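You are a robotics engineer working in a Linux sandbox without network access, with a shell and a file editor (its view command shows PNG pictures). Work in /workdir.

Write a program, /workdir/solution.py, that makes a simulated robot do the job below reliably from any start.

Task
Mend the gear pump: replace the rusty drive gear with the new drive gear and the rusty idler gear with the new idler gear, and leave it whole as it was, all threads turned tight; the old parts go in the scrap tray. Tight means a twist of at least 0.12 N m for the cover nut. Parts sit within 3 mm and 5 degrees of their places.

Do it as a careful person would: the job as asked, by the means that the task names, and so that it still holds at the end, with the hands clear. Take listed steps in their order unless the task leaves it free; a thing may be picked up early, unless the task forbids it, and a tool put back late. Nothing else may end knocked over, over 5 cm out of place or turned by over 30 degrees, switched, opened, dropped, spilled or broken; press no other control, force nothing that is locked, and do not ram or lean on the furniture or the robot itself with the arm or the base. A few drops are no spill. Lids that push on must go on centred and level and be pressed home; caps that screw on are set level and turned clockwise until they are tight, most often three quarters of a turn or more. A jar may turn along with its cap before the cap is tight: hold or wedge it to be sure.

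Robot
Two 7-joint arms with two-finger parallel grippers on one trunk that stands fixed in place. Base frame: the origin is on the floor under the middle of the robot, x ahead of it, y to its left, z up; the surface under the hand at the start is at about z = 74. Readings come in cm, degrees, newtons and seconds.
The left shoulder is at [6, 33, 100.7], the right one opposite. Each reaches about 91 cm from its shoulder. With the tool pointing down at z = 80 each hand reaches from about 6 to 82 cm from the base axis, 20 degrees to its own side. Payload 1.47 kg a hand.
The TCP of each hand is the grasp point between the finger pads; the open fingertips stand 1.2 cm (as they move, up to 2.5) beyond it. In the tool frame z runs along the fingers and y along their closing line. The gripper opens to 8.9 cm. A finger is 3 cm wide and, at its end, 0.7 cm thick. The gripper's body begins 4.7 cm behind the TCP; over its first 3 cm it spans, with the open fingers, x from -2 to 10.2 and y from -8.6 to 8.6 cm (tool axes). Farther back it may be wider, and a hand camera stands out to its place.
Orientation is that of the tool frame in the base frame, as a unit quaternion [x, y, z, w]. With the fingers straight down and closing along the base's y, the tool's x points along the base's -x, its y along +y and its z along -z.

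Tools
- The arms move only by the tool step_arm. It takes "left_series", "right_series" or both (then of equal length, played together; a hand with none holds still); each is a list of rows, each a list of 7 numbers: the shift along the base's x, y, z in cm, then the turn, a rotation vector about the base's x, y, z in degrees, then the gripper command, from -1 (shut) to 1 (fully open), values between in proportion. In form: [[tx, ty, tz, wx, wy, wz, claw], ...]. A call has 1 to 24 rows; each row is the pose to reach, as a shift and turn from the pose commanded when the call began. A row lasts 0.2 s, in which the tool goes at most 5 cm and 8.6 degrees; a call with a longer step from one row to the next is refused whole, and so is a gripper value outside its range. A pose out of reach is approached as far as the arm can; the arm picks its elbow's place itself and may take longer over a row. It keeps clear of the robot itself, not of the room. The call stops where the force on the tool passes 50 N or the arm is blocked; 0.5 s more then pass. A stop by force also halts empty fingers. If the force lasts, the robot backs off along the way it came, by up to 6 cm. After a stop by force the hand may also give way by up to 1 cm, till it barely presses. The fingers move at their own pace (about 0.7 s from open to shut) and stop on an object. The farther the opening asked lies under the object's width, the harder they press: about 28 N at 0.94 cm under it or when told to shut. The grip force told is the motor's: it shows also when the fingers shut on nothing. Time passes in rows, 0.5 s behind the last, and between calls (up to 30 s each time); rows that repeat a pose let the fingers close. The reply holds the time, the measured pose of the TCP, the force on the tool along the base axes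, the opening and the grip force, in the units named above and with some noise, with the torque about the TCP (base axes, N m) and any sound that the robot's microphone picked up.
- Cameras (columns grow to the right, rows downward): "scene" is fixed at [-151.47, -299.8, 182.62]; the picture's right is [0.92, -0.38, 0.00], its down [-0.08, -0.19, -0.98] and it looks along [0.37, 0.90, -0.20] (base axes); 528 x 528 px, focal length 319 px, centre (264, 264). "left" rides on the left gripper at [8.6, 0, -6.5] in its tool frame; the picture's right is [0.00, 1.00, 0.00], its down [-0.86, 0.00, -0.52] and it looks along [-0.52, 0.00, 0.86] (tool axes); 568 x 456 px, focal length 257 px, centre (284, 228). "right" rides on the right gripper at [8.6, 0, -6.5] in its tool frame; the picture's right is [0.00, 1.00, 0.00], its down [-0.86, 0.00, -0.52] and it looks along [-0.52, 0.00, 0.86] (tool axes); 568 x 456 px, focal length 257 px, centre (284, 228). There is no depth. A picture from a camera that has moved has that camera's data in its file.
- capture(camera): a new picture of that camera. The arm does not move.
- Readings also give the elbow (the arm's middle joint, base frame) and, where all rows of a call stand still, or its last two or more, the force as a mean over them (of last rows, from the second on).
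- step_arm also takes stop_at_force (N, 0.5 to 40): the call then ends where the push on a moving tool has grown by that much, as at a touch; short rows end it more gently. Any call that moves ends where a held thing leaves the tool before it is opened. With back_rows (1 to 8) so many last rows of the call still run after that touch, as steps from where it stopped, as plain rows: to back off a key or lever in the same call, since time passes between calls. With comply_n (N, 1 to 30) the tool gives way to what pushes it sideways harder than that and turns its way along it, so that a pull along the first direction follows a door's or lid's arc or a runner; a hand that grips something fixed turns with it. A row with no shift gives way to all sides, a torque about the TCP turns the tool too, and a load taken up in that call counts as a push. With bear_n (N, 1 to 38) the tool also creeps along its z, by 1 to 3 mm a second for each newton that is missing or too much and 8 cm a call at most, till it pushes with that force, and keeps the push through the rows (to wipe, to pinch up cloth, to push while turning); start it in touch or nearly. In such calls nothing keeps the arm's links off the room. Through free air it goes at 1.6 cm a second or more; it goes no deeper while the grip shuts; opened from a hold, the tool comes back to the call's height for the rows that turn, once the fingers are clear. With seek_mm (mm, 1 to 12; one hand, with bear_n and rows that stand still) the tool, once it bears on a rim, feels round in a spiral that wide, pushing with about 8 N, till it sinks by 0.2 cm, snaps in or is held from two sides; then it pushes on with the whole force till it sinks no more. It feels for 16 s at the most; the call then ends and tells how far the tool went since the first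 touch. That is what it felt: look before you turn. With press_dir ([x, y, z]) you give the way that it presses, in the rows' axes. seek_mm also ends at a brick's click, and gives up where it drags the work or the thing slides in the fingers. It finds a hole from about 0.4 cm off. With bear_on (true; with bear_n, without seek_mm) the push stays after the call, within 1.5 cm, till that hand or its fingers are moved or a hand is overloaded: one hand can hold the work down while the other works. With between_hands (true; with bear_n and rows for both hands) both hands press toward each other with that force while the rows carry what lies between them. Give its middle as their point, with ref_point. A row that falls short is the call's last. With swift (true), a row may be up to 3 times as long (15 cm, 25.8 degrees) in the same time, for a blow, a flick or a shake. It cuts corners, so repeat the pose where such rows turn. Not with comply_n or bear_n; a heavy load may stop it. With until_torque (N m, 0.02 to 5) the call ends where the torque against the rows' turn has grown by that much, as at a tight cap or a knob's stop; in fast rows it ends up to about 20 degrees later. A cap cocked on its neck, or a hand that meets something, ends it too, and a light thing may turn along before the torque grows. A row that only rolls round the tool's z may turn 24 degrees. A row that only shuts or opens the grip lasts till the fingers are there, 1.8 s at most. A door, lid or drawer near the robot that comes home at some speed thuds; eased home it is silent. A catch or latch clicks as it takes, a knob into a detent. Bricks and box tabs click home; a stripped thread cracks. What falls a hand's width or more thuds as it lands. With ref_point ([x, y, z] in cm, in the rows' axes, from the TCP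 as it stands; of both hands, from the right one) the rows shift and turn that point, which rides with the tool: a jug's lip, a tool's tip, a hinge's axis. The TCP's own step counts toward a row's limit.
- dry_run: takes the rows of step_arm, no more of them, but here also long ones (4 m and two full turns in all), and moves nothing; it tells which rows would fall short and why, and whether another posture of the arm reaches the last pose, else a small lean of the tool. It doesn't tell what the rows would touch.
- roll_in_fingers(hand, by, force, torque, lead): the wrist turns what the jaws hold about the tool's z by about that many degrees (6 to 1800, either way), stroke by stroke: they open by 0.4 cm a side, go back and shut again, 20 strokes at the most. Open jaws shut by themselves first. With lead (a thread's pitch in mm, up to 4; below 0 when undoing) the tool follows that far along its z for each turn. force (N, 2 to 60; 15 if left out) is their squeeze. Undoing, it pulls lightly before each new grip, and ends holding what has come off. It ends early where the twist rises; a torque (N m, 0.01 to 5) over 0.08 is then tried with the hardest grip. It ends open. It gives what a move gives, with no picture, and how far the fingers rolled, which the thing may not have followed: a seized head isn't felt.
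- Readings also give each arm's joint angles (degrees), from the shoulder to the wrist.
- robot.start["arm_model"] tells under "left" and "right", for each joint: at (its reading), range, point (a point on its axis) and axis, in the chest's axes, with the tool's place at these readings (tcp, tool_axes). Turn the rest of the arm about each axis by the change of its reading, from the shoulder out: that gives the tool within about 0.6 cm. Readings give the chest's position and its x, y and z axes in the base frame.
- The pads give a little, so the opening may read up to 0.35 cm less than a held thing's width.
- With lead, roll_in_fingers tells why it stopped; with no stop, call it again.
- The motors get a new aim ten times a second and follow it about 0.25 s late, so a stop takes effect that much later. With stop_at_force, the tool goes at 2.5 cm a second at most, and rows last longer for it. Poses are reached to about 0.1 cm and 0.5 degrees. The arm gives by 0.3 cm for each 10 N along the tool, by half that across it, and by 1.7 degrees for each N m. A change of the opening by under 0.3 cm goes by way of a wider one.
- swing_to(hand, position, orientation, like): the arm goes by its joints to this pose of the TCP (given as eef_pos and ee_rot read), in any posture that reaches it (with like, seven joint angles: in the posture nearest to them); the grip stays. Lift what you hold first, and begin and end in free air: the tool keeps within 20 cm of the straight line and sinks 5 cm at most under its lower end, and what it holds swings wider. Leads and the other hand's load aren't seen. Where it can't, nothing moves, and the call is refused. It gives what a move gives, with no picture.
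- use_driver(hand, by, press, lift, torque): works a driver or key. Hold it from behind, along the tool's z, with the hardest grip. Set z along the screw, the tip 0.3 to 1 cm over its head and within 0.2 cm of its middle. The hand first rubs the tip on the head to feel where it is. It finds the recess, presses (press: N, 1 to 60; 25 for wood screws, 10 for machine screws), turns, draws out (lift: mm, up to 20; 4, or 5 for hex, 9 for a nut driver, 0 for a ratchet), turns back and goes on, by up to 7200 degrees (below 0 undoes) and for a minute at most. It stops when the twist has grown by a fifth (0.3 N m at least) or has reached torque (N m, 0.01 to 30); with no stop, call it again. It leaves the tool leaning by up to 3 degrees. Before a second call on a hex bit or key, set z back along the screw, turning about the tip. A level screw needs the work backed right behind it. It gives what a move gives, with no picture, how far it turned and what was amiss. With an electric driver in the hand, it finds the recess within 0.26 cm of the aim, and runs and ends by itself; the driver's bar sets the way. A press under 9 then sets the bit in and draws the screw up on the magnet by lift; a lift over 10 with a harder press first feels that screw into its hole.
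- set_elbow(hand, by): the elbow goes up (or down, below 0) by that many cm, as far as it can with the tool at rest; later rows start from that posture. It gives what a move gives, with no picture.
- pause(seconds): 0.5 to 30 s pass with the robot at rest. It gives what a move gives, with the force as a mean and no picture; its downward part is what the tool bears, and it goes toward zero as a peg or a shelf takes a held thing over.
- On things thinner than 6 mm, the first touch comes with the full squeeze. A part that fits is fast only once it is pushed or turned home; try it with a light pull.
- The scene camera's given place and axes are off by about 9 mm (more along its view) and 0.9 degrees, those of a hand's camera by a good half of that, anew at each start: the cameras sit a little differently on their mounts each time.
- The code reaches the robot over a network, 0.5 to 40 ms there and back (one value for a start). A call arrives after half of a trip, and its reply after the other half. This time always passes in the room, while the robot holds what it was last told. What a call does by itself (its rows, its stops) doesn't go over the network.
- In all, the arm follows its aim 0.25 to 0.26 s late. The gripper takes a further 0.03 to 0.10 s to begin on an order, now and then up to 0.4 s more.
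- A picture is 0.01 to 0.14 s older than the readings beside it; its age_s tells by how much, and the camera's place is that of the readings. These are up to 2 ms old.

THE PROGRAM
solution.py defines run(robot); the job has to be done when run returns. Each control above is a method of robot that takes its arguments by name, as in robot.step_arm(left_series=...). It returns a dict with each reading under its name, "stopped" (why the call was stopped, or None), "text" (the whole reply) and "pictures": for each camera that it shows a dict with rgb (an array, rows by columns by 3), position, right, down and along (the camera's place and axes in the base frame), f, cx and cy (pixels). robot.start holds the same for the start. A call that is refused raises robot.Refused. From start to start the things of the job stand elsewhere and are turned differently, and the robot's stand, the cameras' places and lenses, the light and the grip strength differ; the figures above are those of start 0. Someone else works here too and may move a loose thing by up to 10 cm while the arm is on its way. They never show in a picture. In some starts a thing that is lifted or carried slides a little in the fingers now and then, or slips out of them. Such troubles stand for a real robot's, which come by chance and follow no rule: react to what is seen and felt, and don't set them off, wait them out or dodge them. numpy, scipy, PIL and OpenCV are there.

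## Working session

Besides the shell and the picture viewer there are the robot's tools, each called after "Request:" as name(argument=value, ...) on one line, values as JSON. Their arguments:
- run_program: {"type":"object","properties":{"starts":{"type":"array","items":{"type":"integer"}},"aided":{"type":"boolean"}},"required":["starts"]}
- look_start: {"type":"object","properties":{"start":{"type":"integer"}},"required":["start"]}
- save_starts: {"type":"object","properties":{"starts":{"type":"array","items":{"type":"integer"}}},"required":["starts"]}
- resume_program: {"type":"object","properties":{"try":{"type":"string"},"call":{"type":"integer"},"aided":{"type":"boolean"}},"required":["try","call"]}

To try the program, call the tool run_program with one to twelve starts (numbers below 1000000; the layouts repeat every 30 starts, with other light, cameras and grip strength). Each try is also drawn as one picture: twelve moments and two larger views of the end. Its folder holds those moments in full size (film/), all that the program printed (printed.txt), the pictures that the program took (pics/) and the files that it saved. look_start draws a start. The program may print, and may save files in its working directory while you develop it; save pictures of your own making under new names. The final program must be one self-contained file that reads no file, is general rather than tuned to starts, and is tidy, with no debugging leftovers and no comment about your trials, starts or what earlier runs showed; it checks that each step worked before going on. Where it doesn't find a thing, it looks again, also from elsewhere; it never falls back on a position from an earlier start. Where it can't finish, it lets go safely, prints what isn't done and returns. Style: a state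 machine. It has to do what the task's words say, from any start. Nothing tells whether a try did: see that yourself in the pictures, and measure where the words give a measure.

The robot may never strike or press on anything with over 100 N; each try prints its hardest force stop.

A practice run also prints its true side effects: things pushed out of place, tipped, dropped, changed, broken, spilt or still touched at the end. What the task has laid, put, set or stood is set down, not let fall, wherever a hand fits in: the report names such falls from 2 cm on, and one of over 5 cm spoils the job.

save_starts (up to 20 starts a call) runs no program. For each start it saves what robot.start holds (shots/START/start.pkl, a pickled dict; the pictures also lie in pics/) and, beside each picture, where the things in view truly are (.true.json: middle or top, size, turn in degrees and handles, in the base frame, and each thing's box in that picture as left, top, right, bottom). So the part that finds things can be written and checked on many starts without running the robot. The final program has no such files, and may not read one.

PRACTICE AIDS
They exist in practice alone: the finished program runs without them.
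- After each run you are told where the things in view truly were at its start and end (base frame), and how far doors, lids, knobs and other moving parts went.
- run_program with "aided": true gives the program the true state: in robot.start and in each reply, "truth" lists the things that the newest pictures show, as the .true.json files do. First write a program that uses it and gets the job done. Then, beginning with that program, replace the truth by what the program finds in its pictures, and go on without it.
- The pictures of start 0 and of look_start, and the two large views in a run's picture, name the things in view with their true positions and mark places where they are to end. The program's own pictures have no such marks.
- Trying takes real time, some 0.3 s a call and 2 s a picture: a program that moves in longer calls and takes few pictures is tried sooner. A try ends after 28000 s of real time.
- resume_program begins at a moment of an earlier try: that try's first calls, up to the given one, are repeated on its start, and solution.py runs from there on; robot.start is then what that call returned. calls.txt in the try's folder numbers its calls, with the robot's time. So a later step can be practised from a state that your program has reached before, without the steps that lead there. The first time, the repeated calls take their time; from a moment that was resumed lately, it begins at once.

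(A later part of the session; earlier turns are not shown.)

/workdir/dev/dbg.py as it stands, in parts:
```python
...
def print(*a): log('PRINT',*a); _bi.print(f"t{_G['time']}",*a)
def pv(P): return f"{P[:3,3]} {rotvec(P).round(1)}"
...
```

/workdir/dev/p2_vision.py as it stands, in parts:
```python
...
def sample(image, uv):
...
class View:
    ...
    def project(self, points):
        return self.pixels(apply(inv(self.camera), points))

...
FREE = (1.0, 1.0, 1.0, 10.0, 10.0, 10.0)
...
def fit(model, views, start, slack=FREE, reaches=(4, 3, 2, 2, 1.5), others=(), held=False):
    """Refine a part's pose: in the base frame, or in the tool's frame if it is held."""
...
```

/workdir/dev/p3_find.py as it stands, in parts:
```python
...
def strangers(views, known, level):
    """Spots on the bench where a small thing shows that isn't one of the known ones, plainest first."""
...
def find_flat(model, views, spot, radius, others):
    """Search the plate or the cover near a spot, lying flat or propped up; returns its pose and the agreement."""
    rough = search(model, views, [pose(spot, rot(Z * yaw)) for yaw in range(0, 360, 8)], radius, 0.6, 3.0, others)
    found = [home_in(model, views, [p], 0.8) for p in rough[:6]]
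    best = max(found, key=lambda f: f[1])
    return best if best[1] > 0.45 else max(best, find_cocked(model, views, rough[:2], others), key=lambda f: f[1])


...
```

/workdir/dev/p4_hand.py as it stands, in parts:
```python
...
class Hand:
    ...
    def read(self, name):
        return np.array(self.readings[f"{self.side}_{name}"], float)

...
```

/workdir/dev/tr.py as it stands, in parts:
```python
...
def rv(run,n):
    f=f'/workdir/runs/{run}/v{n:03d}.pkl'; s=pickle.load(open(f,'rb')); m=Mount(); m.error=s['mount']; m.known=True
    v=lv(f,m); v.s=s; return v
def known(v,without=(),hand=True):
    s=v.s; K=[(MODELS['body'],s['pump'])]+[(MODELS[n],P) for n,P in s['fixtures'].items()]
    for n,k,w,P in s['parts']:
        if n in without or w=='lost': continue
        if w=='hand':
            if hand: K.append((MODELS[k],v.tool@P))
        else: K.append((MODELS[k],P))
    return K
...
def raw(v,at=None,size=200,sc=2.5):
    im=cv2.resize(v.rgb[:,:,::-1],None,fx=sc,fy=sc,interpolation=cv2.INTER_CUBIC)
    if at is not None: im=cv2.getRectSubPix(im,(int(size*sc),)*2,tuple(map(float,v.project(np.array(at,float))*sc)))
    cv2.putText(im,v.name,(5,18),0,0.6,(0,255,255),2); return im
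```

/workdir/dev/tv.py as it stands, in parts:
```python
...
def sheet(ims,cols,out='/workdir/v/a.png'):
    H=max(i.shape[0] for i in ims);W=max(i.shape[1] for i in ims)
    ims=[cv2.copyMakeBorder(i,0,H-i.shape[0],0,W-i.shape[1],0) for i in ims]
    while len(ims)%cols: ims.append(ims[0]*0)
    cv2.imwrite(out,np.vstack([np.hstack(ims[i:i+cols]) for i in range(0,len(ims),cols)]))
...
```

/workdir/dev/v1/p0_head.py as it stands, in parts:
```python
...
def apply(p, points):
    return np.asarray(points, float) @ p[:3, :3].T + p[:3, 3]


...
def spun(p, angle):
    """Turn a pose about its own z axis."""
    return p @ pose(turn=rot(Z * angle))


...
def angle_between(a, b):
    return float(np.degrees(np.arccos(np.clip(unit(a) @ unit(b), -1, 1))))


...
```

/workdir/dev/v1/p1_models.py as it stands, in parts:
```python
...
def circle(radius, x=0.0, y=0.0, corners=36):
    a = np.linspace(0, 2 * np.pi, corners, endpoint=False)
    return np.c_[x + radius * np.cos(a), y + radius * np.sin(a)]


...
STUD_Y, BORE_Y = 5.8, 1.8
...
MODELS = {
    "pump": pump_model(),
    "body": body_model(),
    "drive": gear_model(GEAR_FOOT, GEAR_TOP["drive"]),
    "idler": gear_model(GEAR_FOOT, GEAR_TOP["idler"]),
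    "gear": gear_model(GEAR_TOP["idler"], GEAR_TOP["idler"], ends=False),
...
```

```bash
cd /workdir/dev; cat tr.py tv.py; ls ../runs | tail -5; grep -nE "STATE|LOOK|REFIT|EXAMINE|FIND_|PRINT|SLID|STRANG" ../runs/015_start0/log.txt | sed -n 20,200p | cut -c1-230
```

```text
import pickle,glob,os,json,time,sys
D=os.path.dirname(os.path.abspath(__file__))
exec(open(D+'/tv.py').read())
for f in ['p4_hand.py','p5_scene.py','p6_job.py']: exec(compile(open(D+'/'+f).read(),f,'exec'))
def rv(run,n):
    f=f'/workdir/runs/{run}/v{n:03d}.pkl'; s=pickle.load(open(f,'rb')); m=Mount(); m.error=s['mount']; m.known=True
    v=lv(f,m); v.s=s; return v
def known(v,without=(),hand=True):
    s=v.s; K=[(MODELS['body'],s['pump'])]+[(MODELS[n],P) for n,P in s['fixtures'].items()]
    for n,k,w,P in s['parts']:
        if n in without or w=='lost': continue
        if w=='hand':
            if hand: K.append((MODELS[k],v.tool@P))
        else: K.append((MODELS[k],P))
    return K
def tru(v,name): return [t for t in v.truth or [] if name in t['name']]
def raw(v,at=None,size=200,sc=2.5):
    im=cv2.resize(v.rgb[:,:,::-1],None,fx=sc,fy=sc,interpolation=cv2.INTER_CUBIC)
    if at is not None: im=cv2.getRectSubPix(im,(int(size*sc),)*2,tuple(map(float,v.project(np.array(at,float))*sc)))
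    cv2.putText(im,v.name,(5,18),0,0.6,(0,255,255),2); return im
import pickle,glob,os,json,time,sys
D=os.path.dirname(os.path.abspath(__file__))
for f in ['p0_head.py','p1_models.py','p2_vision.py','p3_find.py']:
    if os.path.exists(D+'/'+f): exec(compile(open(D+'/'+f).read(),f,'exec'))
np.set_printoptions(suppress=True,precision=3,linewidth=160)
def lv(f,mount):
    s=pickle.load(open(f,'rb'))
    v=View(s['pic'],mount,s['opening'] if 'opening' in s else s['last'][s['cam']+'_opening']); v.name=f.split('/')[-1][:-4]; v.truth=s.get('truth'); v.hand=s['cam']
    return v
def draw(v,items=(),sc=2,crop=None,mask=True,text=''):
    im=cv2.resize(v.rgb[:,:,::-1],None,fx=sc,fy=sc,interpolation=cv2.INTER_CUBIC)
    if mask:
        cs,_=cv2.findContours(cv2.resize(v.open_sky,None,fx=sc,fy=sc,interpolation=cv2.INTER_NEAREST),cv2.RETR_LIST,cv2.CHAIN_APPROX_NONE)
        cv2.drawContours(im,cs,-1,(255,0,255),1)
    c=None
    for m,P in items:
        _,uv,n=v.outline(m,P)
        if not len(uv): continue
        off,q=v.nearest_edges(uv,n,2.0)
        c=(uv.min(0)+uv.max(0))/2
        for p,o,qq in zip(uv,off,q):
            cv2.circle(im,tuple(np.round((p+0.5)*sc-0.5).astype(int).clip(-9999,9999).tolist()),1,(0,255,0) if qq>0.3 and abs(o)<1 else (0,0,255),-1)
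    if crop and c is not None: im=cv2.getRectSubPix(im,(int(crop*sc),int(crop*sc)),tuple(map(float,c.clip(0,[567,455])*sc)))
    cv2.putText(im,getattr(v,'name','')+' '+text,(5,18),0,0.6,(0,255,255),2)
    return im
def sheet(ims,cols,out='/workdir/v/a.png'):
    H=max(i.shape[0] for i in ims);W=max(i.shape[1] for i in ims)
    ims=[cv2.copyMakeBorder(i,0,H-i.shape[0],0,W-i.shape[1],0) for i in ims]
    while len(ims)%cols: ims.append(ims[0]*0)
    cv2.imwrite(out,np.vstack([np.hstack(ims[i:i+cols]) for i in range(0,len(ims),cols)]))
def pv(P): return np.r_[P[:3,3],rotvec(P)]
def load(s,names=None):
    cal=pickle.load(open(D+'/cal.pkl','rb')); M={}
    for side in 'LR':
        M[side]=Mount(); M[side].error=cal[s,side]; M[side].known=True
    V={}
    for f in sorted(glob.glob(f'{D}/../runs/008_start{s}/*[0-9].pkl')):
        n=f.split('/')[-1][:-4]
        if names and n not in names: continue
        V[n]=lv(f,M[pickle.load(open(f,'rb'))['cam'][0].upper()])
    st=pickle.load(open(f'{D}/../runs/008_start{s}/start.pkl','rb'))
    for side in ('left','right'):
        v=View(st['pictures'][side],M[side[0].upper()],8.9); v.name='s'+side[0].upper(); V[v.name]=v
    T=pickle.load(open(f'{D}/../runs/008_start{s}/truth.pkl','rb'))
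    return V,T
def ortho(v,frame,xr,yr,ppc=30):
    xs=np.arange(xr[0],xr[1],1/ppc); ys=np.arange(yr[0],yr[1],1/ppc)
    g=np.stack([*np.meshgrid(xs,ys,indexing='ij'),np.zeros((len(xs),len(ys)))],-1)
    im=sample(v.rgb[:,:,::-1].copy(),v.project(apply(frame,g))).copy()
    for x in range(int(np.ceil(xr[0])),int(xr[1])+1):
        for y in range(int(np.ceil(yr[0])),int(yr[1])+1):
            cv2.circle(im,(int((y-yr[0])*ppc),int((x-xr[0])*ppc)),2 if x%5==0 and y%5==0 else 1,(255,0,0) if x and y else (0,255,255),-1)
    return im
012_start4
013_start4
014_start4
015_start0
015_start1
37:[ 49 t  70.5 r 103]   LOOK 11 left aim-tool [ 0.1   0.06  0.07 -0.25 -0.07  0.  ]
40:[ 54 t  74.4 r 108]   LOOK 12 left aim-tool [-0.01  0.03 -0.01  0.22  0.05  0.14]
42:[ 58 t  77.4 r 112]   LOOK 13 left aim-tool [ 0.01  0.09  0.11  0.03 -0.05 -0.09]
43:[ 58 t  77.4 r 115]   FIND_GEAR idler [64.25  8.71 77.99] axis [ 0. -0.  1.] 0.52 TRUE [64.3, 8.7, 77.4] y-139.0 t0 2.6s
44:[ 58 t  77.4 r 115]   EXAMINE [65.    9.   74.13] 2.5 True [('new drive gear', 'lost'), ('new idler gear', 'loose')]
47:[ 63 t  84.1 r 123]   LOOK 14 left aim-tool [-0.01  0.07  0.23 -0.15  0.01 -0.12]
49:[ 67 t  87.5 r 127]   LOOK 15 left aim-tool [ 0.04  0.01 -0.01  0.38  0.12 -0.03]
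51:[ 71 t  90.7 r 131]   LOOK 16 left aim-tool [0.08 0.14 0.04 0.12 0.11 0.06]
52:[ 71 t  90.7 r 134]   FIND_GEAR drive [ 67.14 -10.07  78.01] axis [-0. -0.  1.] 0.53 TRUE [67.2, -10.0, 78.7] y68.0 t0 2.5s
53:[ 71 t  90.7 r 134]   EXAMINE [ 67.   -10.5   74.13] 2.5 True [('new drive gear', 'loose')]
54:[ 71 t  90.7 r 134] STATE unscrew cover nut
58:[ 76 t  96.9 r 141]   LOOK 17 left aim-tool [-0.06  0.09  0.23  0.26  0.01  0.03]
59:[ 76 t  96.9 r 141]   REFIT cover nut seated score 0.60 change [ 0.02 -0.01 -0.  ] [ 0.   0.  -1.7] mid [50.99  9.27 83.78] y-1.7 t0.1 TRUE [51.0, 9.3, 83.7] y-90.0 t0 | [51.0, -2.3, 83.7] y-90.0 t0 0.3s
80:[ 96 t 170.4 r 262] STATE set_aside cover nut
82:[100 t 174.5 r 271]   LOOK 18 left aim-tool [ 0.05  0.02 -0.04 -0.3  -0.17  0.1 ]
83:[100 t 174.5 r 272]   REFIT cover nut held score 0.64 change [-0.07 -0.01  0.15] [-0.1  2.  -0. ] mid [36.38  3.37 88.23] y179.8 t2.1 TRUE [36.4, 3.5, 88.2] y30.0 t0 | [51.0, -2.3, 83.7] y-90.0 t0 0.0s
89:[104 t 180.8 r 281] STATE unscrew cover nut
93:[109 t 186.1 r 288]   LOOK 19 left aim-tool [-0.    0.14 -0.1   0.   -0.12  0.04]
94:[109 t 186.1 r 289]   REFIT cover nut seated score 0.73 change [ 0.   -0.01  0.03] [0.  0.  0.8] mid [50.96 -2.33 83.81] y0.7 t0.0 TRUE [36.5, 3.5, 74.7] y30.0 t0 | [51.0, -2.3, 83.7] y-90.0 t0 0.4s
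115:[129 t 260.9 r 388] STATE set_aside cover nut
117:[133 t 265.2 r 395]   LOOK 20 left aim-tool [-0.03 -0.13  0.03 -0.22 -0.22  0.1 ]
118:[133 t 265.2 r 395]   REFIT cover nut held score 0.59 change [ 0.06 -0.01  0.14] [-0.1  2.4 -0. ] mid [51.54 21.61 88.26] y-120.1 t2.4 TRUE [36.5, 3.5, 74.7] y30.0 t0 | [51.6, 21.7, 88.2] y90.0 t0 0.0s
124:[137 t 271.5 r 403] STATE pick_up pump cover
131:[143 t 282.3 r 417] STATE set_aside pump cover
133:[145 t 284.3 r 420] PRINT In set_aside: the pump cover slipped out of the fingers
134:[145 t 284.3 r 420] STATE recover pump cover
137:[147 t 286.3 r 422] STATE hunt pump cover
139:[151 t 288.8 r 425]   LOOK 21 left aim-tool [ 0.07  0.23  0.09 -0.27 -0.21  0.17]
141:[155 t 291.8 r 428]   LOOK 22 left aim-tool [ 0.1   0.21  0.09  0.11  0.02 -0.09]
143:[159 t 294.8 r 432]   LOOK 23 left aim-tool [0.2  0.12 0.04 0.11 0.1  0.19]
144:[159 t 294.8 r 440]   FIND_COCKED [52.   -0.02 78.8 ] [ 10.1   2.3 179.3] 0.32 TRUE [51.0, 3.5, 82.4] y-90.0 t0 4.7s
145:[159 t 294.8 r 440]   FIND_FLAT [52.   -0.02 78.8 ] [ 10.1   2.3 179.3] 0.32 TRUE [51.0, 3.5, 82.4] y-90.0 t0 7.1s
146:[159 t 294.8 r 441]   REFIT pump cover seated score 0.57 change [ 0.   -0.02 -0.14] [-0.1  0.1  0.1] mid [50.97  3.46 82.09] y0.1 t0.1 TRUE [51.0, 3.5, 82.4] y-90.0 t0 1.0s
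147:[159 t 294.8 r 447]   FIND_COCKED [50.97  3.44 81.29] [-0.  -0.   0.1] 0.58 TRUE [51.0, 3.5, 82.4] y-90.0 t0 6.0s
148:[159 t 294.8 r 447]   EXAMINE [44.02 12.72 74.13] 4.0 False [('pump cover', 'lost')]
149:[159 t 294.8 r 465]   FIND_COCKED [52.   -0.02 78.8 ] [ 10.1   2.3 179.3] 0.32 TRUE [51.0, 3.5, 82.4] y-90.0 t0 5.9s
150:[159 t 294.8 r 465]   FIND_FLAT [52.   -0.02 78.8 ] [ 10.1   2.3 179.3] 0.32 TRUE [51.0, 3.5, 82.4] y-90.0 t0 18.3s
152:[163 t 327.7 r 490]   LOOK 24 left aim-tool [-0.07  0.27 -0.01  0.07  0.15  0.07]
154:[167 t 330.7 r 494]   LOOK 25 left aim-tool [ 0.07  0.11  0.03 -0.16 -0.01 -0.32]
156:[171 t 333.7 r 499]   LOOK 26 left aim-tool [ 0.05  0.09  0.02 -0.21 -0.22 -0.2 ]
157:[171 t 333.7 r 508]   FIND_COCKED [48.8   1.48 77.46] [  0.5 -33.3 159.1] 0.23 TRUE [51.0, 3.5, 82.4] y-90.0 t0 6.0s
158:[171 t 333.7 r 508]   FIND_FLAT [48.8   1.48 77.46] [  0.5 -33.3 159.1] 0.23 TRUE [51.0, 3.5, 82.4] y-90.0 t0 9.2s
159:[171 t 333.7 r 509]   REFIT pump cover seated score 0.60 change [ 0.    0.04 -0.15] [-0.2 -0.1  0.1] mid [50.97  3.52 82.07] y-0.0 t0.2 TRUE [51.0, 3.5, 82.4] y-90.0 t0 1.1s
160:[171 t 333.7 r 517]   FIND_COCKED [50.97  3.53 81.27] [-0.4 -0.6  0. ] 0.61 TRUE [51.0, 3.5, 82.4] y-90.0 t0 8.3s
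161:[171 t 333.7 r 517]   EXAMINE [52.   -0.02 74.13] 2.5 False [('pump cover', 'lost')]
163:[175 t 354.9 r 533]   LOOK 27 left aim-tool [ 0.07  0.32  0.07 -0.03 -0.16 -0.05]
165:[179 t 358.1 r 537]   LOOK 28 left aim-tool [0.05 0.13 0.04 0.32 0.12 0.24]
167:[183 t 361.0 r 540]   LOOK 29 left aim-tool [ 0.03  0.24  0.07 -0.08  0.18 -0.12]
168:[183 t 361.0 r 549]   FIND_COCKED [50.95  3.16 80.18] [-11.4   3.   -0.8] 0.35 TRUE [51.0, 3.5, 82.4] y-90.0 t0 6.3s
169:[183 t 361.0 r 549]   FIND_FLAT [50.95  3.16 80.18] [-11.4   3.   -0.8] 0.35 TRUE [51.0, 3.5, 82.4] y-90.0 t0 9.2s
170:[183 t 361.0 r 550]   REFIT pump cover seated score 0.56 change [ 0.02  0.03 -0.14] [-0.2  0.2 -0.3] mid [50.98  3.51 82.09] y-0.3 t0.2 TRUE [51.0, 3.5, 82.4] y-90.0 t0 1.4s
171:[183 t 361.0 r 558]   FIND_COCKED [50.94  3.52 81.27] [-0.8  2.4 -0.3] 0.58 TRUE [51.0, 3.5, 82.4] y-90.0 t0 7.4s
172:[183 t 361.0 r 558]   EXAMINE [50.97  3.48 74.13] 8.0 False [('pump cover', 'lost')]
175:[189 t 385.2 r 573]   LOOK 30 right aim-tool [ 0.12  0.18 -0.03 -0.34 -0.24  0.14]
178:[194 t 389.9 r 578]   LOOK 31 right aim-tool [-0.02 -0.04 -0.09 -0.22  0.12 -0.03]
181:[199 t 394.6 r 583]   LOOK 32 right aim-tool [-0.11 -0.   -0.07  0.29  0.07  0.02]
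182:[199 t 394.6 r 593]   FIND_COCKED [ 48.98 -20.24  77.09] [6.  6.1 7.5] 0.15 TRUE [51.0, 3.5, 82.4] y-90.0 t0 6.6s
183:[199 t 394.6 r 593]   FIND_FLAT [ 48.98 -20.24  77.09] [6.  6.1 7.5] 0.15 TRUE [51.0, 3.5, 82.4] y-90.0 t0 10.2s
184:[199 t 394.6 r 593]   EXAMINE [ 39.71 -22.41  74.09] 8.0 False [('pump cover', 'lost')]
187:[205 t 412.7 r 605]   LOOK 33 left aim-tool [ 0.07  0.15  0.05 -0.28  0.17 -0.19]
189:[209 t 416.3 r 609]   LOOK 34 left aim-tool [-0.04  0.14  0.17 -0.34  0.12  0.  ]
191:[213 t 419.9 r 613]   LOOK 35 left aim-tool [ 0.12  0.09 -0.02  0.11 -0.03  0.1 ]
195:[220 t 428.9 r 622]   LOOK 36 right aim-tool [-0.14  0.08  0.06  0.11 -0.03 -0.03]
197:[224 t 432.4 r 625]   LOOK 37 right aim-tool [-0.25  0.06  0.12  0.23 -0.11 -0.  ]
199:[228 t 436.7 r 629]   LOOK 38 right aim-tool [ 0.   -0.13  0.01  0.    0.   -0.1 ]
200:[228 t 436.7 r 666]   FIND_COCKED [51.03  3.08 80.33] [ 11.   11.9 176.2] 0.37 TRUE [51.0, 3.5, 82.4] y-90.0 t0 13.3s
201:[228 t 436.7 r 666]   FIND_FLAT [51.03  3.08 80.33] [ 11.   11.9 176.2] 0.37 TRUE [51.0, 3.5, 82.4] y-90.0 t0 37.4s
204:[234 t 473.6 r 688]   LOOK 39 left aim-tool [-0.02  0.21 -0.11 -0.14 -0.31  0.18]
206:[238 t 477.4 r 691]   LOOK 40 left aim-tool [ 0.03  0.17 -0.01 -0.07  0.2   0.02]
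208:[242 t 481.3 r 695]   LOOK 41 left aim-tool [0.14 0.26 0.01 0.1  0.13 0.04]
209:[242 t 481.3 r 703]   FIND_COCKED [49.77  3.1  77.88] [ 14.8   2.4 177.5] 0.29 TRUE [51.0, 3.5, 82.4] y-90.0 t0 6.3s
210:[242 t 481.3 r 703]   FIND_FLAT [49.77  3.1  77.88] [ 14.8   2.4 177.5] 0.29 TRUE [51.0, 3.5, 82.4] y-90.0 t0 7.9s
211:[242 t 481.3 r 704]   REFIT pump cover seated score 0.59 change [ 0.02  0.04 -0.15] [-0.2  0.1 -0.1] mid [50.99  3.52 82.08] y-0.1 t0.2 TRUE [51.0, 3.5, 82.4] y-90.0 t0 1.3s
212:[242 t 481.3 r 712]   FIND_COCKED [50.98  3.53 81.27] [-0.6  0.7 -0.2] 0.58 TRUE [51.0, 3.5, 82.4] y-90.0 t0 7.6s
213:[242 t 481.3 r 712]   EXAMINE [51.03  3.08 74.13] 2.5 False [('pump cover', 'lost')]
214:[242 t 481.3 r 712] PRINT In hunt: the pump cover is not to be seen
215:[242 t 481.3 r 712] STATE recover pump cover
216:[242 t 481.3 r 712] STATE hunt pump cover
218:[246 t 500.4 r 724]   LOOK 42 left aim-tool [ 0.08  0.29 -0.09 -0.34 -0.05  0.02]
220:[250 t 503.4 r 728]   LOOK 43 left aim-tool [ 0.13  0.22  0.02  0.13 -0.3   0.26]
222:[254 t 506.4 r 732]   LOOK 44 left aim-tool [ 0.02  0.23  0.02  0.36 -0.01 -0.11]
223:[254 t 506.4 r 740]   FIND_COCKED [50.88  6.66 74.41] [  11.4   -8.4 -136.7] 0.26 TRUE [51.0, 3.5, 82.4] y-90.0 t0 5.3s
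224:[254 t 506.4 r 740]   FIND_FLAT [50.88  6.66 74.41] [  11.4   -8.4 -136.7] 0.26 TRUE [51.0, 3.5, 82.4] y-90.0 t0 7.5s
225:[254 t 506.4 r 741]   REFIT pump cover seated score 0.58 change [ 0.01 -0.02 -0.12] [ 0.  -0.1  0.5] mid [50.97  3.46 82.11] y0.4 t0.1 TRUE [51.0, 3.5, 82.4] y-90.0 t0 1.0s
226:[254 t 506.4 r 748]   FIND_COCKED [50.99  3.38 81.28] [ 0.2 -0.2  0.9] 0.60 TRUE [51.0, 3.5, 82.4] y-90.0 t0 6.8s
227:[254 t 506.4 r 748]   EXAMINE [44.02 12.72 74.13] 4.0 False [('pump cover', 'lost')]
228:[254 t 506.4 r 766]   FIND_COCKED [50.88  6.66 74.41] [  11.4   -8.4 -136.7] 0.26 TRUE [51.0, 3.5, 82.4] y-90.0 t0 6.7s
229:[254 t 506.4 r 766]   FIND_FLAT [50.88  6.66 74.41] [  11.4   -8.4 -136.7] 0.26 TRUE [51.0, 3.5, 82.4] y-90.0 t0 18.6s
231:[258 t 539.9 r 794]   LOOK 45 left aim-tool [-0.18 -0.05  0.15  0.02  0.11 -0.  ]
233:[262 t 543.6 r 798]   LOOK 46 left aim-tool [ 0.07  0.2   0.02 -0.21 -0.09 -0.07]
235:[266 t 547.6 r 803]   LOOK 47 left aim-tool [0.08 0.15 0.06 0.21 0.27 0.21]
236:[266 t 547.6 r 812]   FIND_COCKED [51.48  3.45 75.6 ] [19.4  2.5  0.2] 0.35 TRUE [51.0, 3.5, 82.4] y-90.0 t0 6.0s
237:[266 t 547.6 r 812]   FIND_FLAT [51.48  3.45 75.6 ] [19.4  2.5  0.2] 0.35 TRUE [51.0, 3.5, 82.4] y-90.0 t0 8.3s
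238:[266 t 547.6 r 813]   REFIT pump cover seated score 0.54 change [ 0.    0.01 -0.1 ] [ 0.2  0.2 -0.1] mid [50.97  3.49 82.13] y-0.2 t0.3 TRUE [51.0, 3.5, 82.4] y-90.0 t0 1.1s
239:[266 t 547.6 r 820]   FIND_COCKED [50.93  3.4  81.29] [0.8 0.9 0.2] 0.55 TRUE [51.0, 3.5, 82.4] y-90.0 t0 7.2s
240:[266 t 547.6 r 820]   EXAMINE [50.88  6.66 74.13] 2.5 True [('pump cover', 'pump')]
241:[266 t 547.6 r 820] STATE pick_up pump cover
248:[272 t 573.1 r 847] STATE set_aside pump cover
250:[274 t 576.5 r 853] PRINT In set_aside: the pump cover slipped out of the fingers
251:[274 t 576.5 r 853] STATE recover pump cover
254:[276 t 578.5 r 855] STATE hunt pump cover
256:[280 t 580.7 r 858]   LOOK 48 left aim-tool [ 0.01  0.01  0.09  0.23 -0.02 -0.05]
259:[285 t 584.7 r 863]   LOOK 49 left aim-tool [ 0.07 -0.01 -0.05 -0.2   0.07 -0.04]
261:[289 t 588.1 r 867]   LOOK 50 left aim-tool [ 0.08 -0.    0.01 -0.13  0.13  0.04]
262:[289 t 588.1 r 869]   FIND_FLAT [41.85 10.7  74.12] [ -0.   -0.  121.5] 0.47 TRUE [42.0, 10.8, 75.6] y-149.0 t10 2.3s
263:[289 t 588.1 r 869]   EXAMINE [37.86 17.01 74.13] 4.0 True [('pump cover', 'loose')]
264:[289 t 588.1 r 869] STATE pick_up pump cover
267:[293 t 594.2 r 875]   LOOK 51 left aim-tool [ 0.1   0.2   0.1   0.03 -0.11  0.1 ]
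268:[293 t 594.2 r 875]   REFIT pump cover  score 0.55 change [ 0.02 -0.01 -0.01] [ 0.  -0.   0.5] mid [41.87 10.68 74.91] y122.1 t0.0 TRUE [42.0, 10.8, 75.6] y-149.0 t10 0.1s
273:[297 t 600.1 r 883] STATE set_aside pump cover
275:[301 t 603.6 r 889]   LOOK 52 left aim-tool [-0.09 -0.05 -0.2   0.08  0.02 -0.13]
276:[301 t 603.6 r 890]   REFIT pump cover held score 0.35 change [ 0.4  -0.02 -0.92] [-0.2  6.7  0.1] mid [41.34 26.16 89.55] y120.0 t6.7 TRUE [41.2, 26.2, 89.4] y-150.0 t10 0.0s
282:[305 t 610.1 r 897] STATE pick_up wear plate
289:[311 t 622.1 r 912] STATE set_aside wear plate
291:[315 t 625.2 r 918]   LOOK 53 left aim-tool [-0.15 -0.08  0.05  0.17 -0.02  0.16]
292:[315 t 625.2 r 918]   REFIT wear plate held score 0.61 change [-0.08 -0.02  0.05] [ 0.2  0.5 -0.1] mid [60.55 26.12 87.93] y29.8 t0.6 TRUE [60.6, 26.2, 87.9] y-60.0 t0 0.0s
298:[319 t 631.6 r 928] STATE pick_up rusty drive gear
305:[325 t 641.8 r 940] STATE scrap rusty drive gear
308:[330 t 647.0 r 948]   LOOK 54 left aim-tool [ 0.11 -0.07  0.06 -0.03  0.03 -0.11]
309:[330 t 647.0 r 949]   REFIT rusty drive gear held score 0.42 change [-0.16 -0.01  0.15] [-0.   0.2 -1.2] mid [ 39.56 -23.74  90.42] y0.7 t58.2 TRUE [39.6, -23.7, 90.5] y-89.0 t58 0.1s
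316:[336 t 654.8 r 958]   LOOK 55 left aim-tool [-0.04 -0.13 -0.3   0.01  0.07 -0.04]
318:[336 t 654.8 r 958] STATE pick_up rusty idler gear
325:[342 t 665.6 r 972] STATE scrap rusty idler gear
327:[346 t 669.7 r 980]   LOOK 56 left aim-tool [ 0.02 -0.04 -0.16 -0.34 -0.17  0.14]
328:[346 t 669.7 r 980]   REFIT rusty idler gear held score 0.37 change [-0.04 -0.02  0.  ] [ 0.  -0.6 -0.4] mid [ 38.11 -18.09  90.09] y51.8 t57.2 TRUE [38.2, -18.1, 90.0] y-56.0 t57 0.1s
335:[352 t 677.9 r 991]   LOOK 57 left aim-tool [ 0.01 -0.    0.06 -0.04 -0.04  0.12]
337:[352 t 677.9 r 991] STATE pick_up new drive gear
340:[356 t 682.6 r 996]   LOOK 58 left aim-tool [ 0.09  0.02 -0.26 -0.21 -0.02 -0.03]
341:[356 t 682.6 r 996]   REFIT new drive gear  score 0.58 change [ 0.03 -0.02 -0.  ] [-0.  -0.   0.1] mid [ 67.17 -10.09  78.86] y7.9 t0.0 TRUE [67.2, -10.0, 78.7] y68.0 t0 0.1s
346:[360 t 689.5 r1004] STATE mount new drive gear
348:[364 t 693.4 r1009]   LOOK 59 left aim-tool [ 0.07 -0.04 -0.17 -0.03 -0.02  0.22]
349:[364 t 693.4 r1009]   REFIT new drive gear held score 0.41 change [-0.1  -0.02  0.14] [ 0.4  0.4 -0.2] mid [50.82  5.27 92.32] y30.0 t0.5 TRUE [50.9, 5.3, 92.4] y90.0 t0 0.1s
355:[370 t 703.2 r1021]   LOOK 60 left aim-tool [ 0.04 -0.01 -0.04 -0.04 -0.13  0.22]
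356:[370 t 703.2 r1021]   REFIT new drive gear seated score 0.61 change [ 0.    0.02 -0.03] [-0.  -0.1 -0.8] mid [50.97  5.3  80.44] y29.2 t0.1 TRUE [51.0, 5.3, 80.3] y89.0 t0 0.4s
357:[370 t 703.2 r1021] STATE pick_up new idler gear
360:[374 t 706.6 r1026]   LOOK 61 left aim-tool [-0.05 -0.04 -0.   -0.   -0.11  0.03]
361:[374 t 706.6 r1026]   REFIT new idler gear  score 0.56 change [0.02 0.01 0.  ] [-0.  0.  0.] mid [64.27  8.72 77.49] y11.4 t0.0 TRUE [64.3, 8.7, 77.4] y-139.0 t0 0.1s
366:[378 t 712.6 r1031] STATE mount new idler gear
368:[382 t 716.2 r1038]   LOOK 62 left aim-tool [-0.12 -0.14  0.08 -0.21 -0.16 -0.11]
369:[382 t 716.2 r1038]   REFIT new idler gear held score 0.44 change [ 0.02 -0.01 -0.06] [-0.1  0.8  0.2] mid [51.02  1.78 90.91] y-74.4 t0.8 TRUE [51.0, 1.8, 90.8] y136.0 t1 0.1s
375:[388 t 725.2 r1049]   LOOK 63 left aim-tool [ 0.04 -0.05 -0.   -0.13 -0.24 -0.11]
376:[388 t 725.2 r1050]   REFIT new idler gear seated score 0.57 change [ 0.02 -0.   -0.05] [-0.   0.1  0.2] mid [50.99  1.68 79.08] y-74.1 t0.1 TRUE [51.0, 1.7, 79.0] y136.0 t0 0.5s
377:[388 t 725.2 r1050] STATE pick_up wear plate
380:[392 t 729.1 r1054]   LOOK 64 left aim-tool [-0.01 -0.   -0.03  0.03 -0.1   0.1 ]
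381:[392 t 729.1 r1054]   REFIT wear plate  score 0.53 change [-0.04  0.07 -0.01] [-0.  -0.   0.4] mid [60.48 26.06 74.52] y30.2 t0.3 TRUE [60.5, 26.1, 74.4] y-60.0 t0 0.1s
386:[396 t 735.1 r1061] STATE mount wear plate
388:[400 t 739.2 r1069]   LOOK 65 left aim-tool [-0.07  0.2   0.11 -0.13 -0.16 -0.07]
389:[400 t 739.2 r1069]   REFIT wear plate held score 0.58 change [-0.04 -0.02  0.1 ] [ 0.   0.1 -0.1] mid [51.    3.28 87.82] y0.1 t0.2 TRUE [51.0, 3.3, 87.8] y-90.0 t0 0.0s
396:[407 t 767.8 r1123]   LOOK 66 left aim-tool [ 0.06  0.6   0.08  0.49 -0.02  1.62]
397:[407 t 767.8 r1124]   REFIT wear plate seated score 0.71 change [ 0.02  0.04 -0.13] [-0.1 -0.  -0.5] mid [50.98  3.51 80.89] y-0.5 t0.1 TRUE [51.0, 3.5, 80.9] y-91.0 t0 0.5s
398:[407 t 767.8 r1124] STATE pick_up pump cover
401:[411 t 772.5 r1129]   LOOK 67 left aim-tool [ 0.05  0.39  0.37 -0.34  0.5   1.64]
402:[411 t 772.5 r1129]   REFIT pump cover  score 0.41 change [-0.17  0.31  0.  ] [-0.   0.   1.2] mid [40.89 26.34 74.93] y121.3 t0.1 TRUE [41.0, 26.4, 75.0] y-147.0 t0 0.1s
407:[415 t 779.0 r1137] STATE mount pump cover
409:[419 t 783.4 r1147]   LOOK 68 left aim-tool [0.09 0.49 0.2  0.75 0.25 1.55]
410:[419 t 783.4 r1147]   REFIT pump cover held score 0.41 change [-0.07  0.    0.27] [ 0.  -0.9 -0.2] mid [50.86  3.01 88.01] y-1.5 t0.3 TRUE [50.9, 2.9, 88.4] y89.0 t1 0.0s
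411:[419 t 783.4 r1147]   SLID
413:[423 t 785.3 r1151]   LOOK 69 left aim-tool [0.07 0.44 0.18 0.22 0.14 1.4 ]
414:[423 t 785.3 r1151]   REFIT pump cover held score 0.40 change [-0.   -0.   -0.01] [ 0.   0.1 -0. ] mid [50.86  2.97 88.27] y-1.5 t0.4 TRUE [50.9, 2.9, 88.6] y89.0 t1 0.0s
424:[431 t 814.6 r1218] PRINT In mount: the pump cover does not go home
425:[431 t 814.6 r1218] STATE recover pump cover
427:[432 t 817.0 r1222] STATE mount pump cover
429:[436 t 818.8 r1226]   LOOK 70 left aim-tool [ 0.06  0.05  0.    0.05 -0.04 -0.38]
430:[436 t 818.8 r1226]   REFIT pump cover held score 0.43 change [-0.15 -0.01  0.29] [-0.1 -7.1  0. ] mid [50.87  3.42 88.1 ] y0.2 t7.0 TRUE [50.9, 3.3, 88.8] y90.0 t4 0.0s
431:[436 t 818.8 r1226]   SLID
433:[440 t 820.6 r1230]   LOOK 71 left aim-tool [ 0.04  0.06 -0.08  0.1   0.18 -0.29]
434:[440 t 820.6 r1230]   REFIT pump cover held score 0.42 change [ 0.   -0.   -0.01] [-0.   0.1  0. ] mid [50.88  3.37 88.5 ] y0.2 t0.3 TRUE [50.9, 3.3, 89.2] y90.0 t4 0.0s
444:[448 t 865.2 r1307] PRINT In mount: the pump cover does not go home
445:[448 t 865.2 r1307] STATE recover pump cover
447:[449 t 867.7 r1311] STATE set_aside pump cover
449:[453 t 871.5 r1318]   LOOK 72 left aim-tool [ 0.13  0.02  0.02  0.05  0.04 -0.21]
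450:[453 t 871.5 r1318]   REFIT pump cover held score 0.46 change [ 0.14 -0.01 -0.46] [-0.  -0.7  0.1] mid [37.94 16.95 88.87] y120.1 t0.8 TRUE [38.0, 17.0, 89.2] y-150.0 t1 0.0s
451:[453 t 871.5 r1318]   SLID
453:[457 t 874.1 r1323]   LOOK 73 left aim-tool [ 0.01  0.07  0.02 -0.19 -0.09  0.17]
454:[457 t 874.1 r1323]   REFIT pump cover held score 0.51 change [ 0.   -0.01  0.07] [-0.1 -0.8  0.1] mid [39.52 18.4  88.49] y149.7 t0.7 TRUE [39.5, 18.4, 88.9] y-120.0 t0 0.0s
460:[461 t 880.3 r1329] STATE pick_up pump cover
463:[465 t 882.2 r1332]   LOOK 74 left aim-tool [-0.11  0.01 -0.02 -0.22 -0.15  0.09]
464:[465 t 882.2 r1332]   REFIT pump cover  score 0.43 change [-0.11 -0.06 -0.  ] [-0.   0.  -1.3] mid [39.46 18.39 74.92] y148.6 t0.1 TRUE [39.6, 18.5, 75.0] y-120.0 t0 0.1s
469:[469 t 888.4 r1337] STATE mount pump cover
471:[473 t 892.9 r1345]   LOOK 75 left aim-tool [-0.12  0.09 -0.08 -0.11  0.16 -0.07]
472:[473 t 892.9 r1345]   REFIT pump cover held score 0.48 change [ 0.16 -0.02  0.2 ] [-0.2 -0.4 -0.3] mid [51.07  3.19 88.3 ] y0.2 t0.5 TRUE [51.1, 3.2, 88.6] y90.0 t0 0.1s
```

```bash
cd /workdir/dev; cat > t40.py <<'E'
exec(open('/workdir/dev/tr.py').read())
ims=[]
for n,at in((48,(42,10.8,76)),(49,(42,10.8,76)),(50,(42,10.8,76)),(51,(42,10.8,76)),(67,(41,26.4,76)),(74,(39.6,18.5,76))):
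    v=rv('015_start0',n); ims.append(raw(v,at,size=240,sc=2.2))
sheet(ims,3)
E
python3 -c "__file__='/workdir/dev/t40.py'; exec(open(__file__).read())"
```

```text
(no output)
```

View /workdir/v/a.png

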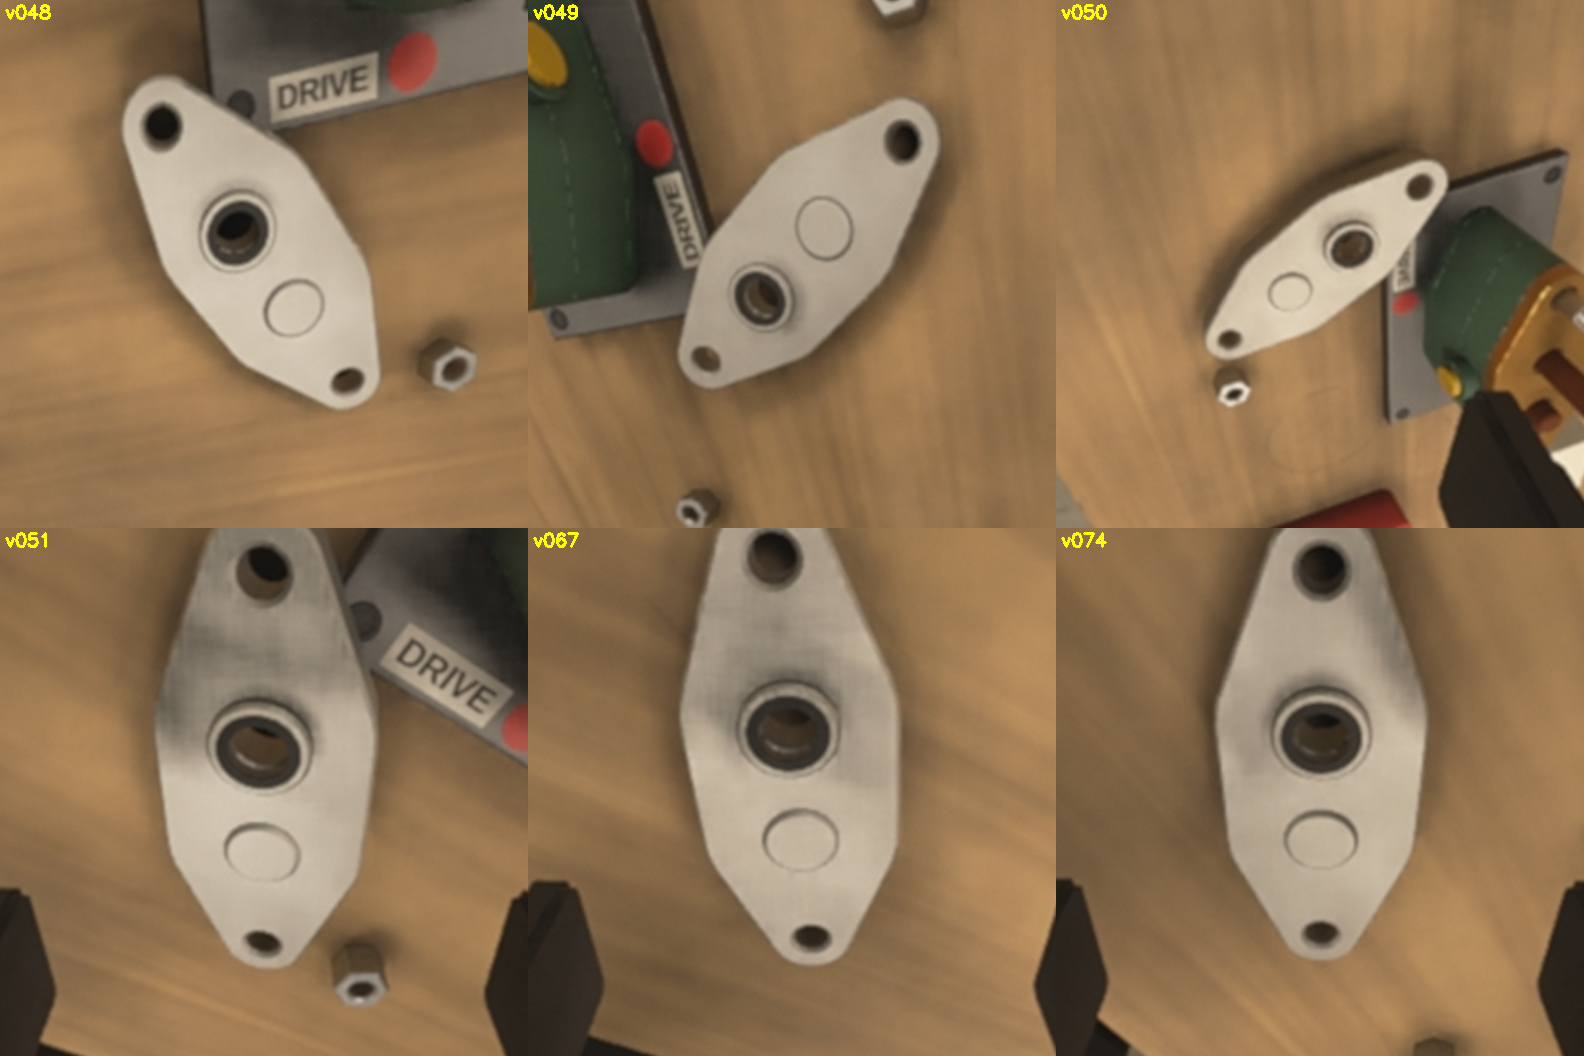

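```bash
cd /workdir/dev; nproc; cat > t41.py <<'E'
exec(open('/workdir/dev/tr.py').read())
V=[rv('015_start0',n) for n in (48,49,50)]
K=known(V[0],without=('pump cover',))
t=time.time(); print('strangers',strangers(V,K,74.13),time.time()-t)
m=MODELS['cover']
P,s=find_flat(m,V,np.array([37.86,17.01,74.13]),12,K); print(pv(P),s)
for a in (0,180):
  for reaches in ((4,3,2,2,1.5),(6,5,4,3,2,2,1.5)):
    Q,s=fit(m,V,spun(P,a),FREE,reaches,others=K); print(a,pv(Q),s,angle_between(Q[:3,2],Z),apply(Q,Z*1.05))
def ends(V,P):
    out=[]
    for sgn in (1,-1):
        pts=apply(P,np.c_[circle(0.7,0,sgn*BORE_Y,12),np.full(12,2.0)])
        out.append([round(float(np.median(sample(v.smooth,v.project(pts)).mean(1))),0) for v in V])
    return out
print(ends(V,P))
for n in (51,67,74):
    v=rv('015_start0',n); P=[p for nm,k,w,p in v.s['parts'] if k=='cover'][0]; print(n,ends([v],P))
for ns in ((64,),(64,67),(61,64)):
    V=[rv('015_start0',n) for n in ns]; K=known(V[0],without=('wear plate','pump cover'))
    print(ns,strangers(V,K,74.13),[(nm,p[:2,3]) for nm,k,w,p in V[0].s['parts'] if k in('cover','plate')])
v=rv('015_start0',64); sheet([raw(v,sc=1.5),cv2.resize(np.dstack([v.plain*255]*3).astype(np.uint8),None,fx=1.5,fy=1.5)],2)
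E
python3 -c "__file__='/workdir/dev/t41.py'; exec(open(__file__).read())"; sed -n 124,137p ../runs/015_start0/log.txt | cut -c1-330;  sed -n 241,254p ../runs/015_start0/log.txt | cut -c1-330
```

```text
2
strangers [array([41.  , 10.  , 74.13]), array([90.5 , 32.  , 74.13]), array([83.5 , 30.  , 74.13])] 0.13586711883544922
[ 41.847  10.699  74.122  -0.003  -0.002 121.513] 0.47168836509507767
0 [ 41.84   10.69   74.069  -0.168  -0.242 121.633] 0.46920839944798903 0.2420166290426974 [41.836 10.688 75.119]
0 [ 42.024  10.588  74.556 -10.53    0.433 121.013] 0.5716602220060455 8.681205085137353 [41.889 10.672 75.594]
180 [ 41.868  10.692  74.094   0.072  -0.886 -58.509] 0.46776259034909634 0.8509108300667698 [41.854 10.698 75.143]
180 [ 42.016  10.584  74.559  -0.16   -8.874 -58.435] 0.5843092269661676 8.495063920673454 [41.882 10.663 75.597]
[[258.0, 228.0, 252.0], [76.0, 86.0, 91.0]]
51 [[254.0], [89.0]]
67 [[225.0], [68.0]]
74 [[245.0], [66.0]]
(64,) [array([38.5 , 25.5 , 74.13])] [('pump cover', array([41.063, 26.028])), ('wear plate', array([60.519, 25.991]))]
(64, 67) [array([39.5 , 25.5 , 74.13]), array([28.  , 36.  , 74.13]), array([26.5 , 30.  , 74.13])] [('pump cover', array([41.063, 26.028])), ('wear plate', array([60.519, 25.991]))]
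(61, 64) [array([37.  , 24.  , 74.13]), array([26.5 , 30.  , 74.13]), array([64.  , 20.5 , 74.13]), array([57.5 , 31.  , 74.13])] [('pump cover', array([41.063, 26.028])), ('wear plate', array([60.519, 25.991]))]
[137 t 271.5 r 403] STATE pick_up pump cover
[139 t 274.7 r 406]    step_ l n13  [51.09  3.56 89.26] F [0.1, -1.0, 0.9] T [0.01, 0.05, -0.03] op 8.87 0.0 j [42, 18, -10, 107, 4, 55, -59] 
[139 t 274.7 r 406]   GRIP left width 5.6 mounts True lean in part 0 twist,lean -57.0 0.0 gaps 0.75
[140 t 275.9 r 407]    step_ l n1  [50.97  3.52 88.18] F [-0.5, 0.4, -0.8] T [-0.03, 0.03, 0.01] op 7.09 0.1 j [42, 18, -9, 108, 4, 54, -60] 
[141 t 278.4 r 409]    step_ l n10 {'stop_at_force': 6} [51.02  3.49 83.78] F [1.6, 0.5, 0.7] T [0.02, -0.02, 0.03] op 7.09 0.0 j [41, 22, -8, 111, 4, 48, -60] 
[142 t 279.8 r 413]    step_ l n2  [50.99  3.52 83.75] F [0.17, -0.12, 0.35] T [-0.11, -0.06, 0.01] op 5.58 28.7 j [41, 22, -8, 111, 4, 48, -60] 
[143 t 282.3 r 417]    step_ l n10 {'stop_at_force': 15} [51.01  3.4  88.82] F [-0.2, 0.5, -2.9] T [0.01, 0.02, 0.0] op 5.58 28.1 j [41, 18, -8, 108, 3, 55, -59] 
[143 t 282.3 r 417] STATE set_aside pump cover
[145 t 284.3 r 420]    step_ l n7  [44.02 12.76 89.91] F [1.0, -0.3, 0.6] T [-0.03, 0.09, 0.03] op 0.02 22.9 j [36, -3, -8, 132, -1, 50, -88] stopped in row 7 (left hand): the held thing left the tool; the commanded pose is now the measured one
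[145 t 284.3 r 420] PRINT In set_aside: the pump cover slipped out of the fingers
[145 t 284.3 r 420] STATE recover pump cover
[146 t 285.6 r 421]    step_ l n2  [43.91 12.62 89.87] F [0.11, -0.17, -0.09] T [-0.02, 0.04, -0.02] op 3.22 0.1 j [37, -3, -8, 132, -1, 50, -88] 
[147 t 286.3 r 422]    step_ l n1  [43.93 12.63 90.09] F [0.8, 1.0, 0.2] T [-0.02, 0.0, 0.03] op 3.22 0.0 j [37, -3, -8, 132, -1, 51, -88] 
[147 t 286.3 r 422] STATE hunt pump cover
[266 t 547.6 r 820] STATE pick_up pump cover
[268 t 565.5 r 833]    step_ l n3  [50.86  3.34 89.08] F [0.0, -0.7, 0.3] T [-0.02, -0.03, 0.0] op 8.86 0.0 j [47, 18, -15, 108, 5, 55, 120] 
[268 t 565.5 r 833]   GRIP left width 5.6 mounts True lean in part 0 twist,lean 123.0 0.0 gaps 0.75
[269 t 566.7 r 834]    step_ l n1  [50.87  3.31 88.19] F [-0.4, -1.3, -0.3] T [0.03, 0.02, 0.01] op 7.11 0.1 j [47, 18, -15, 108, 6, 54, 119] 
[270 t 569.3 r 837]    step_ l n10 {'stop_at_force': 6} [50.91  3.29 83.53] F [0.0, 0.4, 0.7] T [-0.02, -0.01, 0.02] op 7.11 0.0 j [47, 23, -14, 111, 7, 47, 118] 
[271 t 570.6 r 841]    step_ l n2  [50.95  3.3  83.6 ] F [1.9, -0.79, -0.19] T [0.01, 0.02, 0.01] op 5.57 28.1 j [47, 23, -14, 111, 7, 47, 118] 
[272 t 573.1 r 847]    step_ l n10 {'stop_at_force': 15} [50.91  3.36 88.65] F [-0.1, 0.8, -2.2] T [0.0, 0.04, 0.04] op 5.57 27.7 j [47, 18, -15, 108, 5, 54, 120] 
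[272 t 573.1 r 847] STATE set_aside pump cover
[274 t 576.5 r 853]    step_ l n9  [37.69 16.92 89.95] F [0.2, 0.9, -1.2] T [0.0, 0.0, -0.01] op 0.0 22.4 j [44, -18, -17, 146, -7, 51, 62] stopped in row 9 (left hand): the held thing left the tool; the commanded pose is now the measured one
[274 t 576.5 r 853] PRINT In set_aside: the pump cover slipped out of the fingers
[274 t 576.5 r 853] STATE recover pump cover
[275 t 577.8 r 854]    step_ l n2  [37.69 16.92 89.95] F [-0.04, 0.22, -0.01] T [0.0, 0.03, 0.03] op 3.16 0.1 j [44, -18, -17, 146, -7, 51, 62] 
[276 t 578.5 r 855]    step_ l n1  [37.7  16.93 90.06] F [0.6, 0.3, 0.1] T [0.0, 0.0, 0.0] op 3.16 0.1 j [44, -18, -17, 146, -7, 51, 62] 
[276 t 578.5 r 855] STATE hunt pump cover
```

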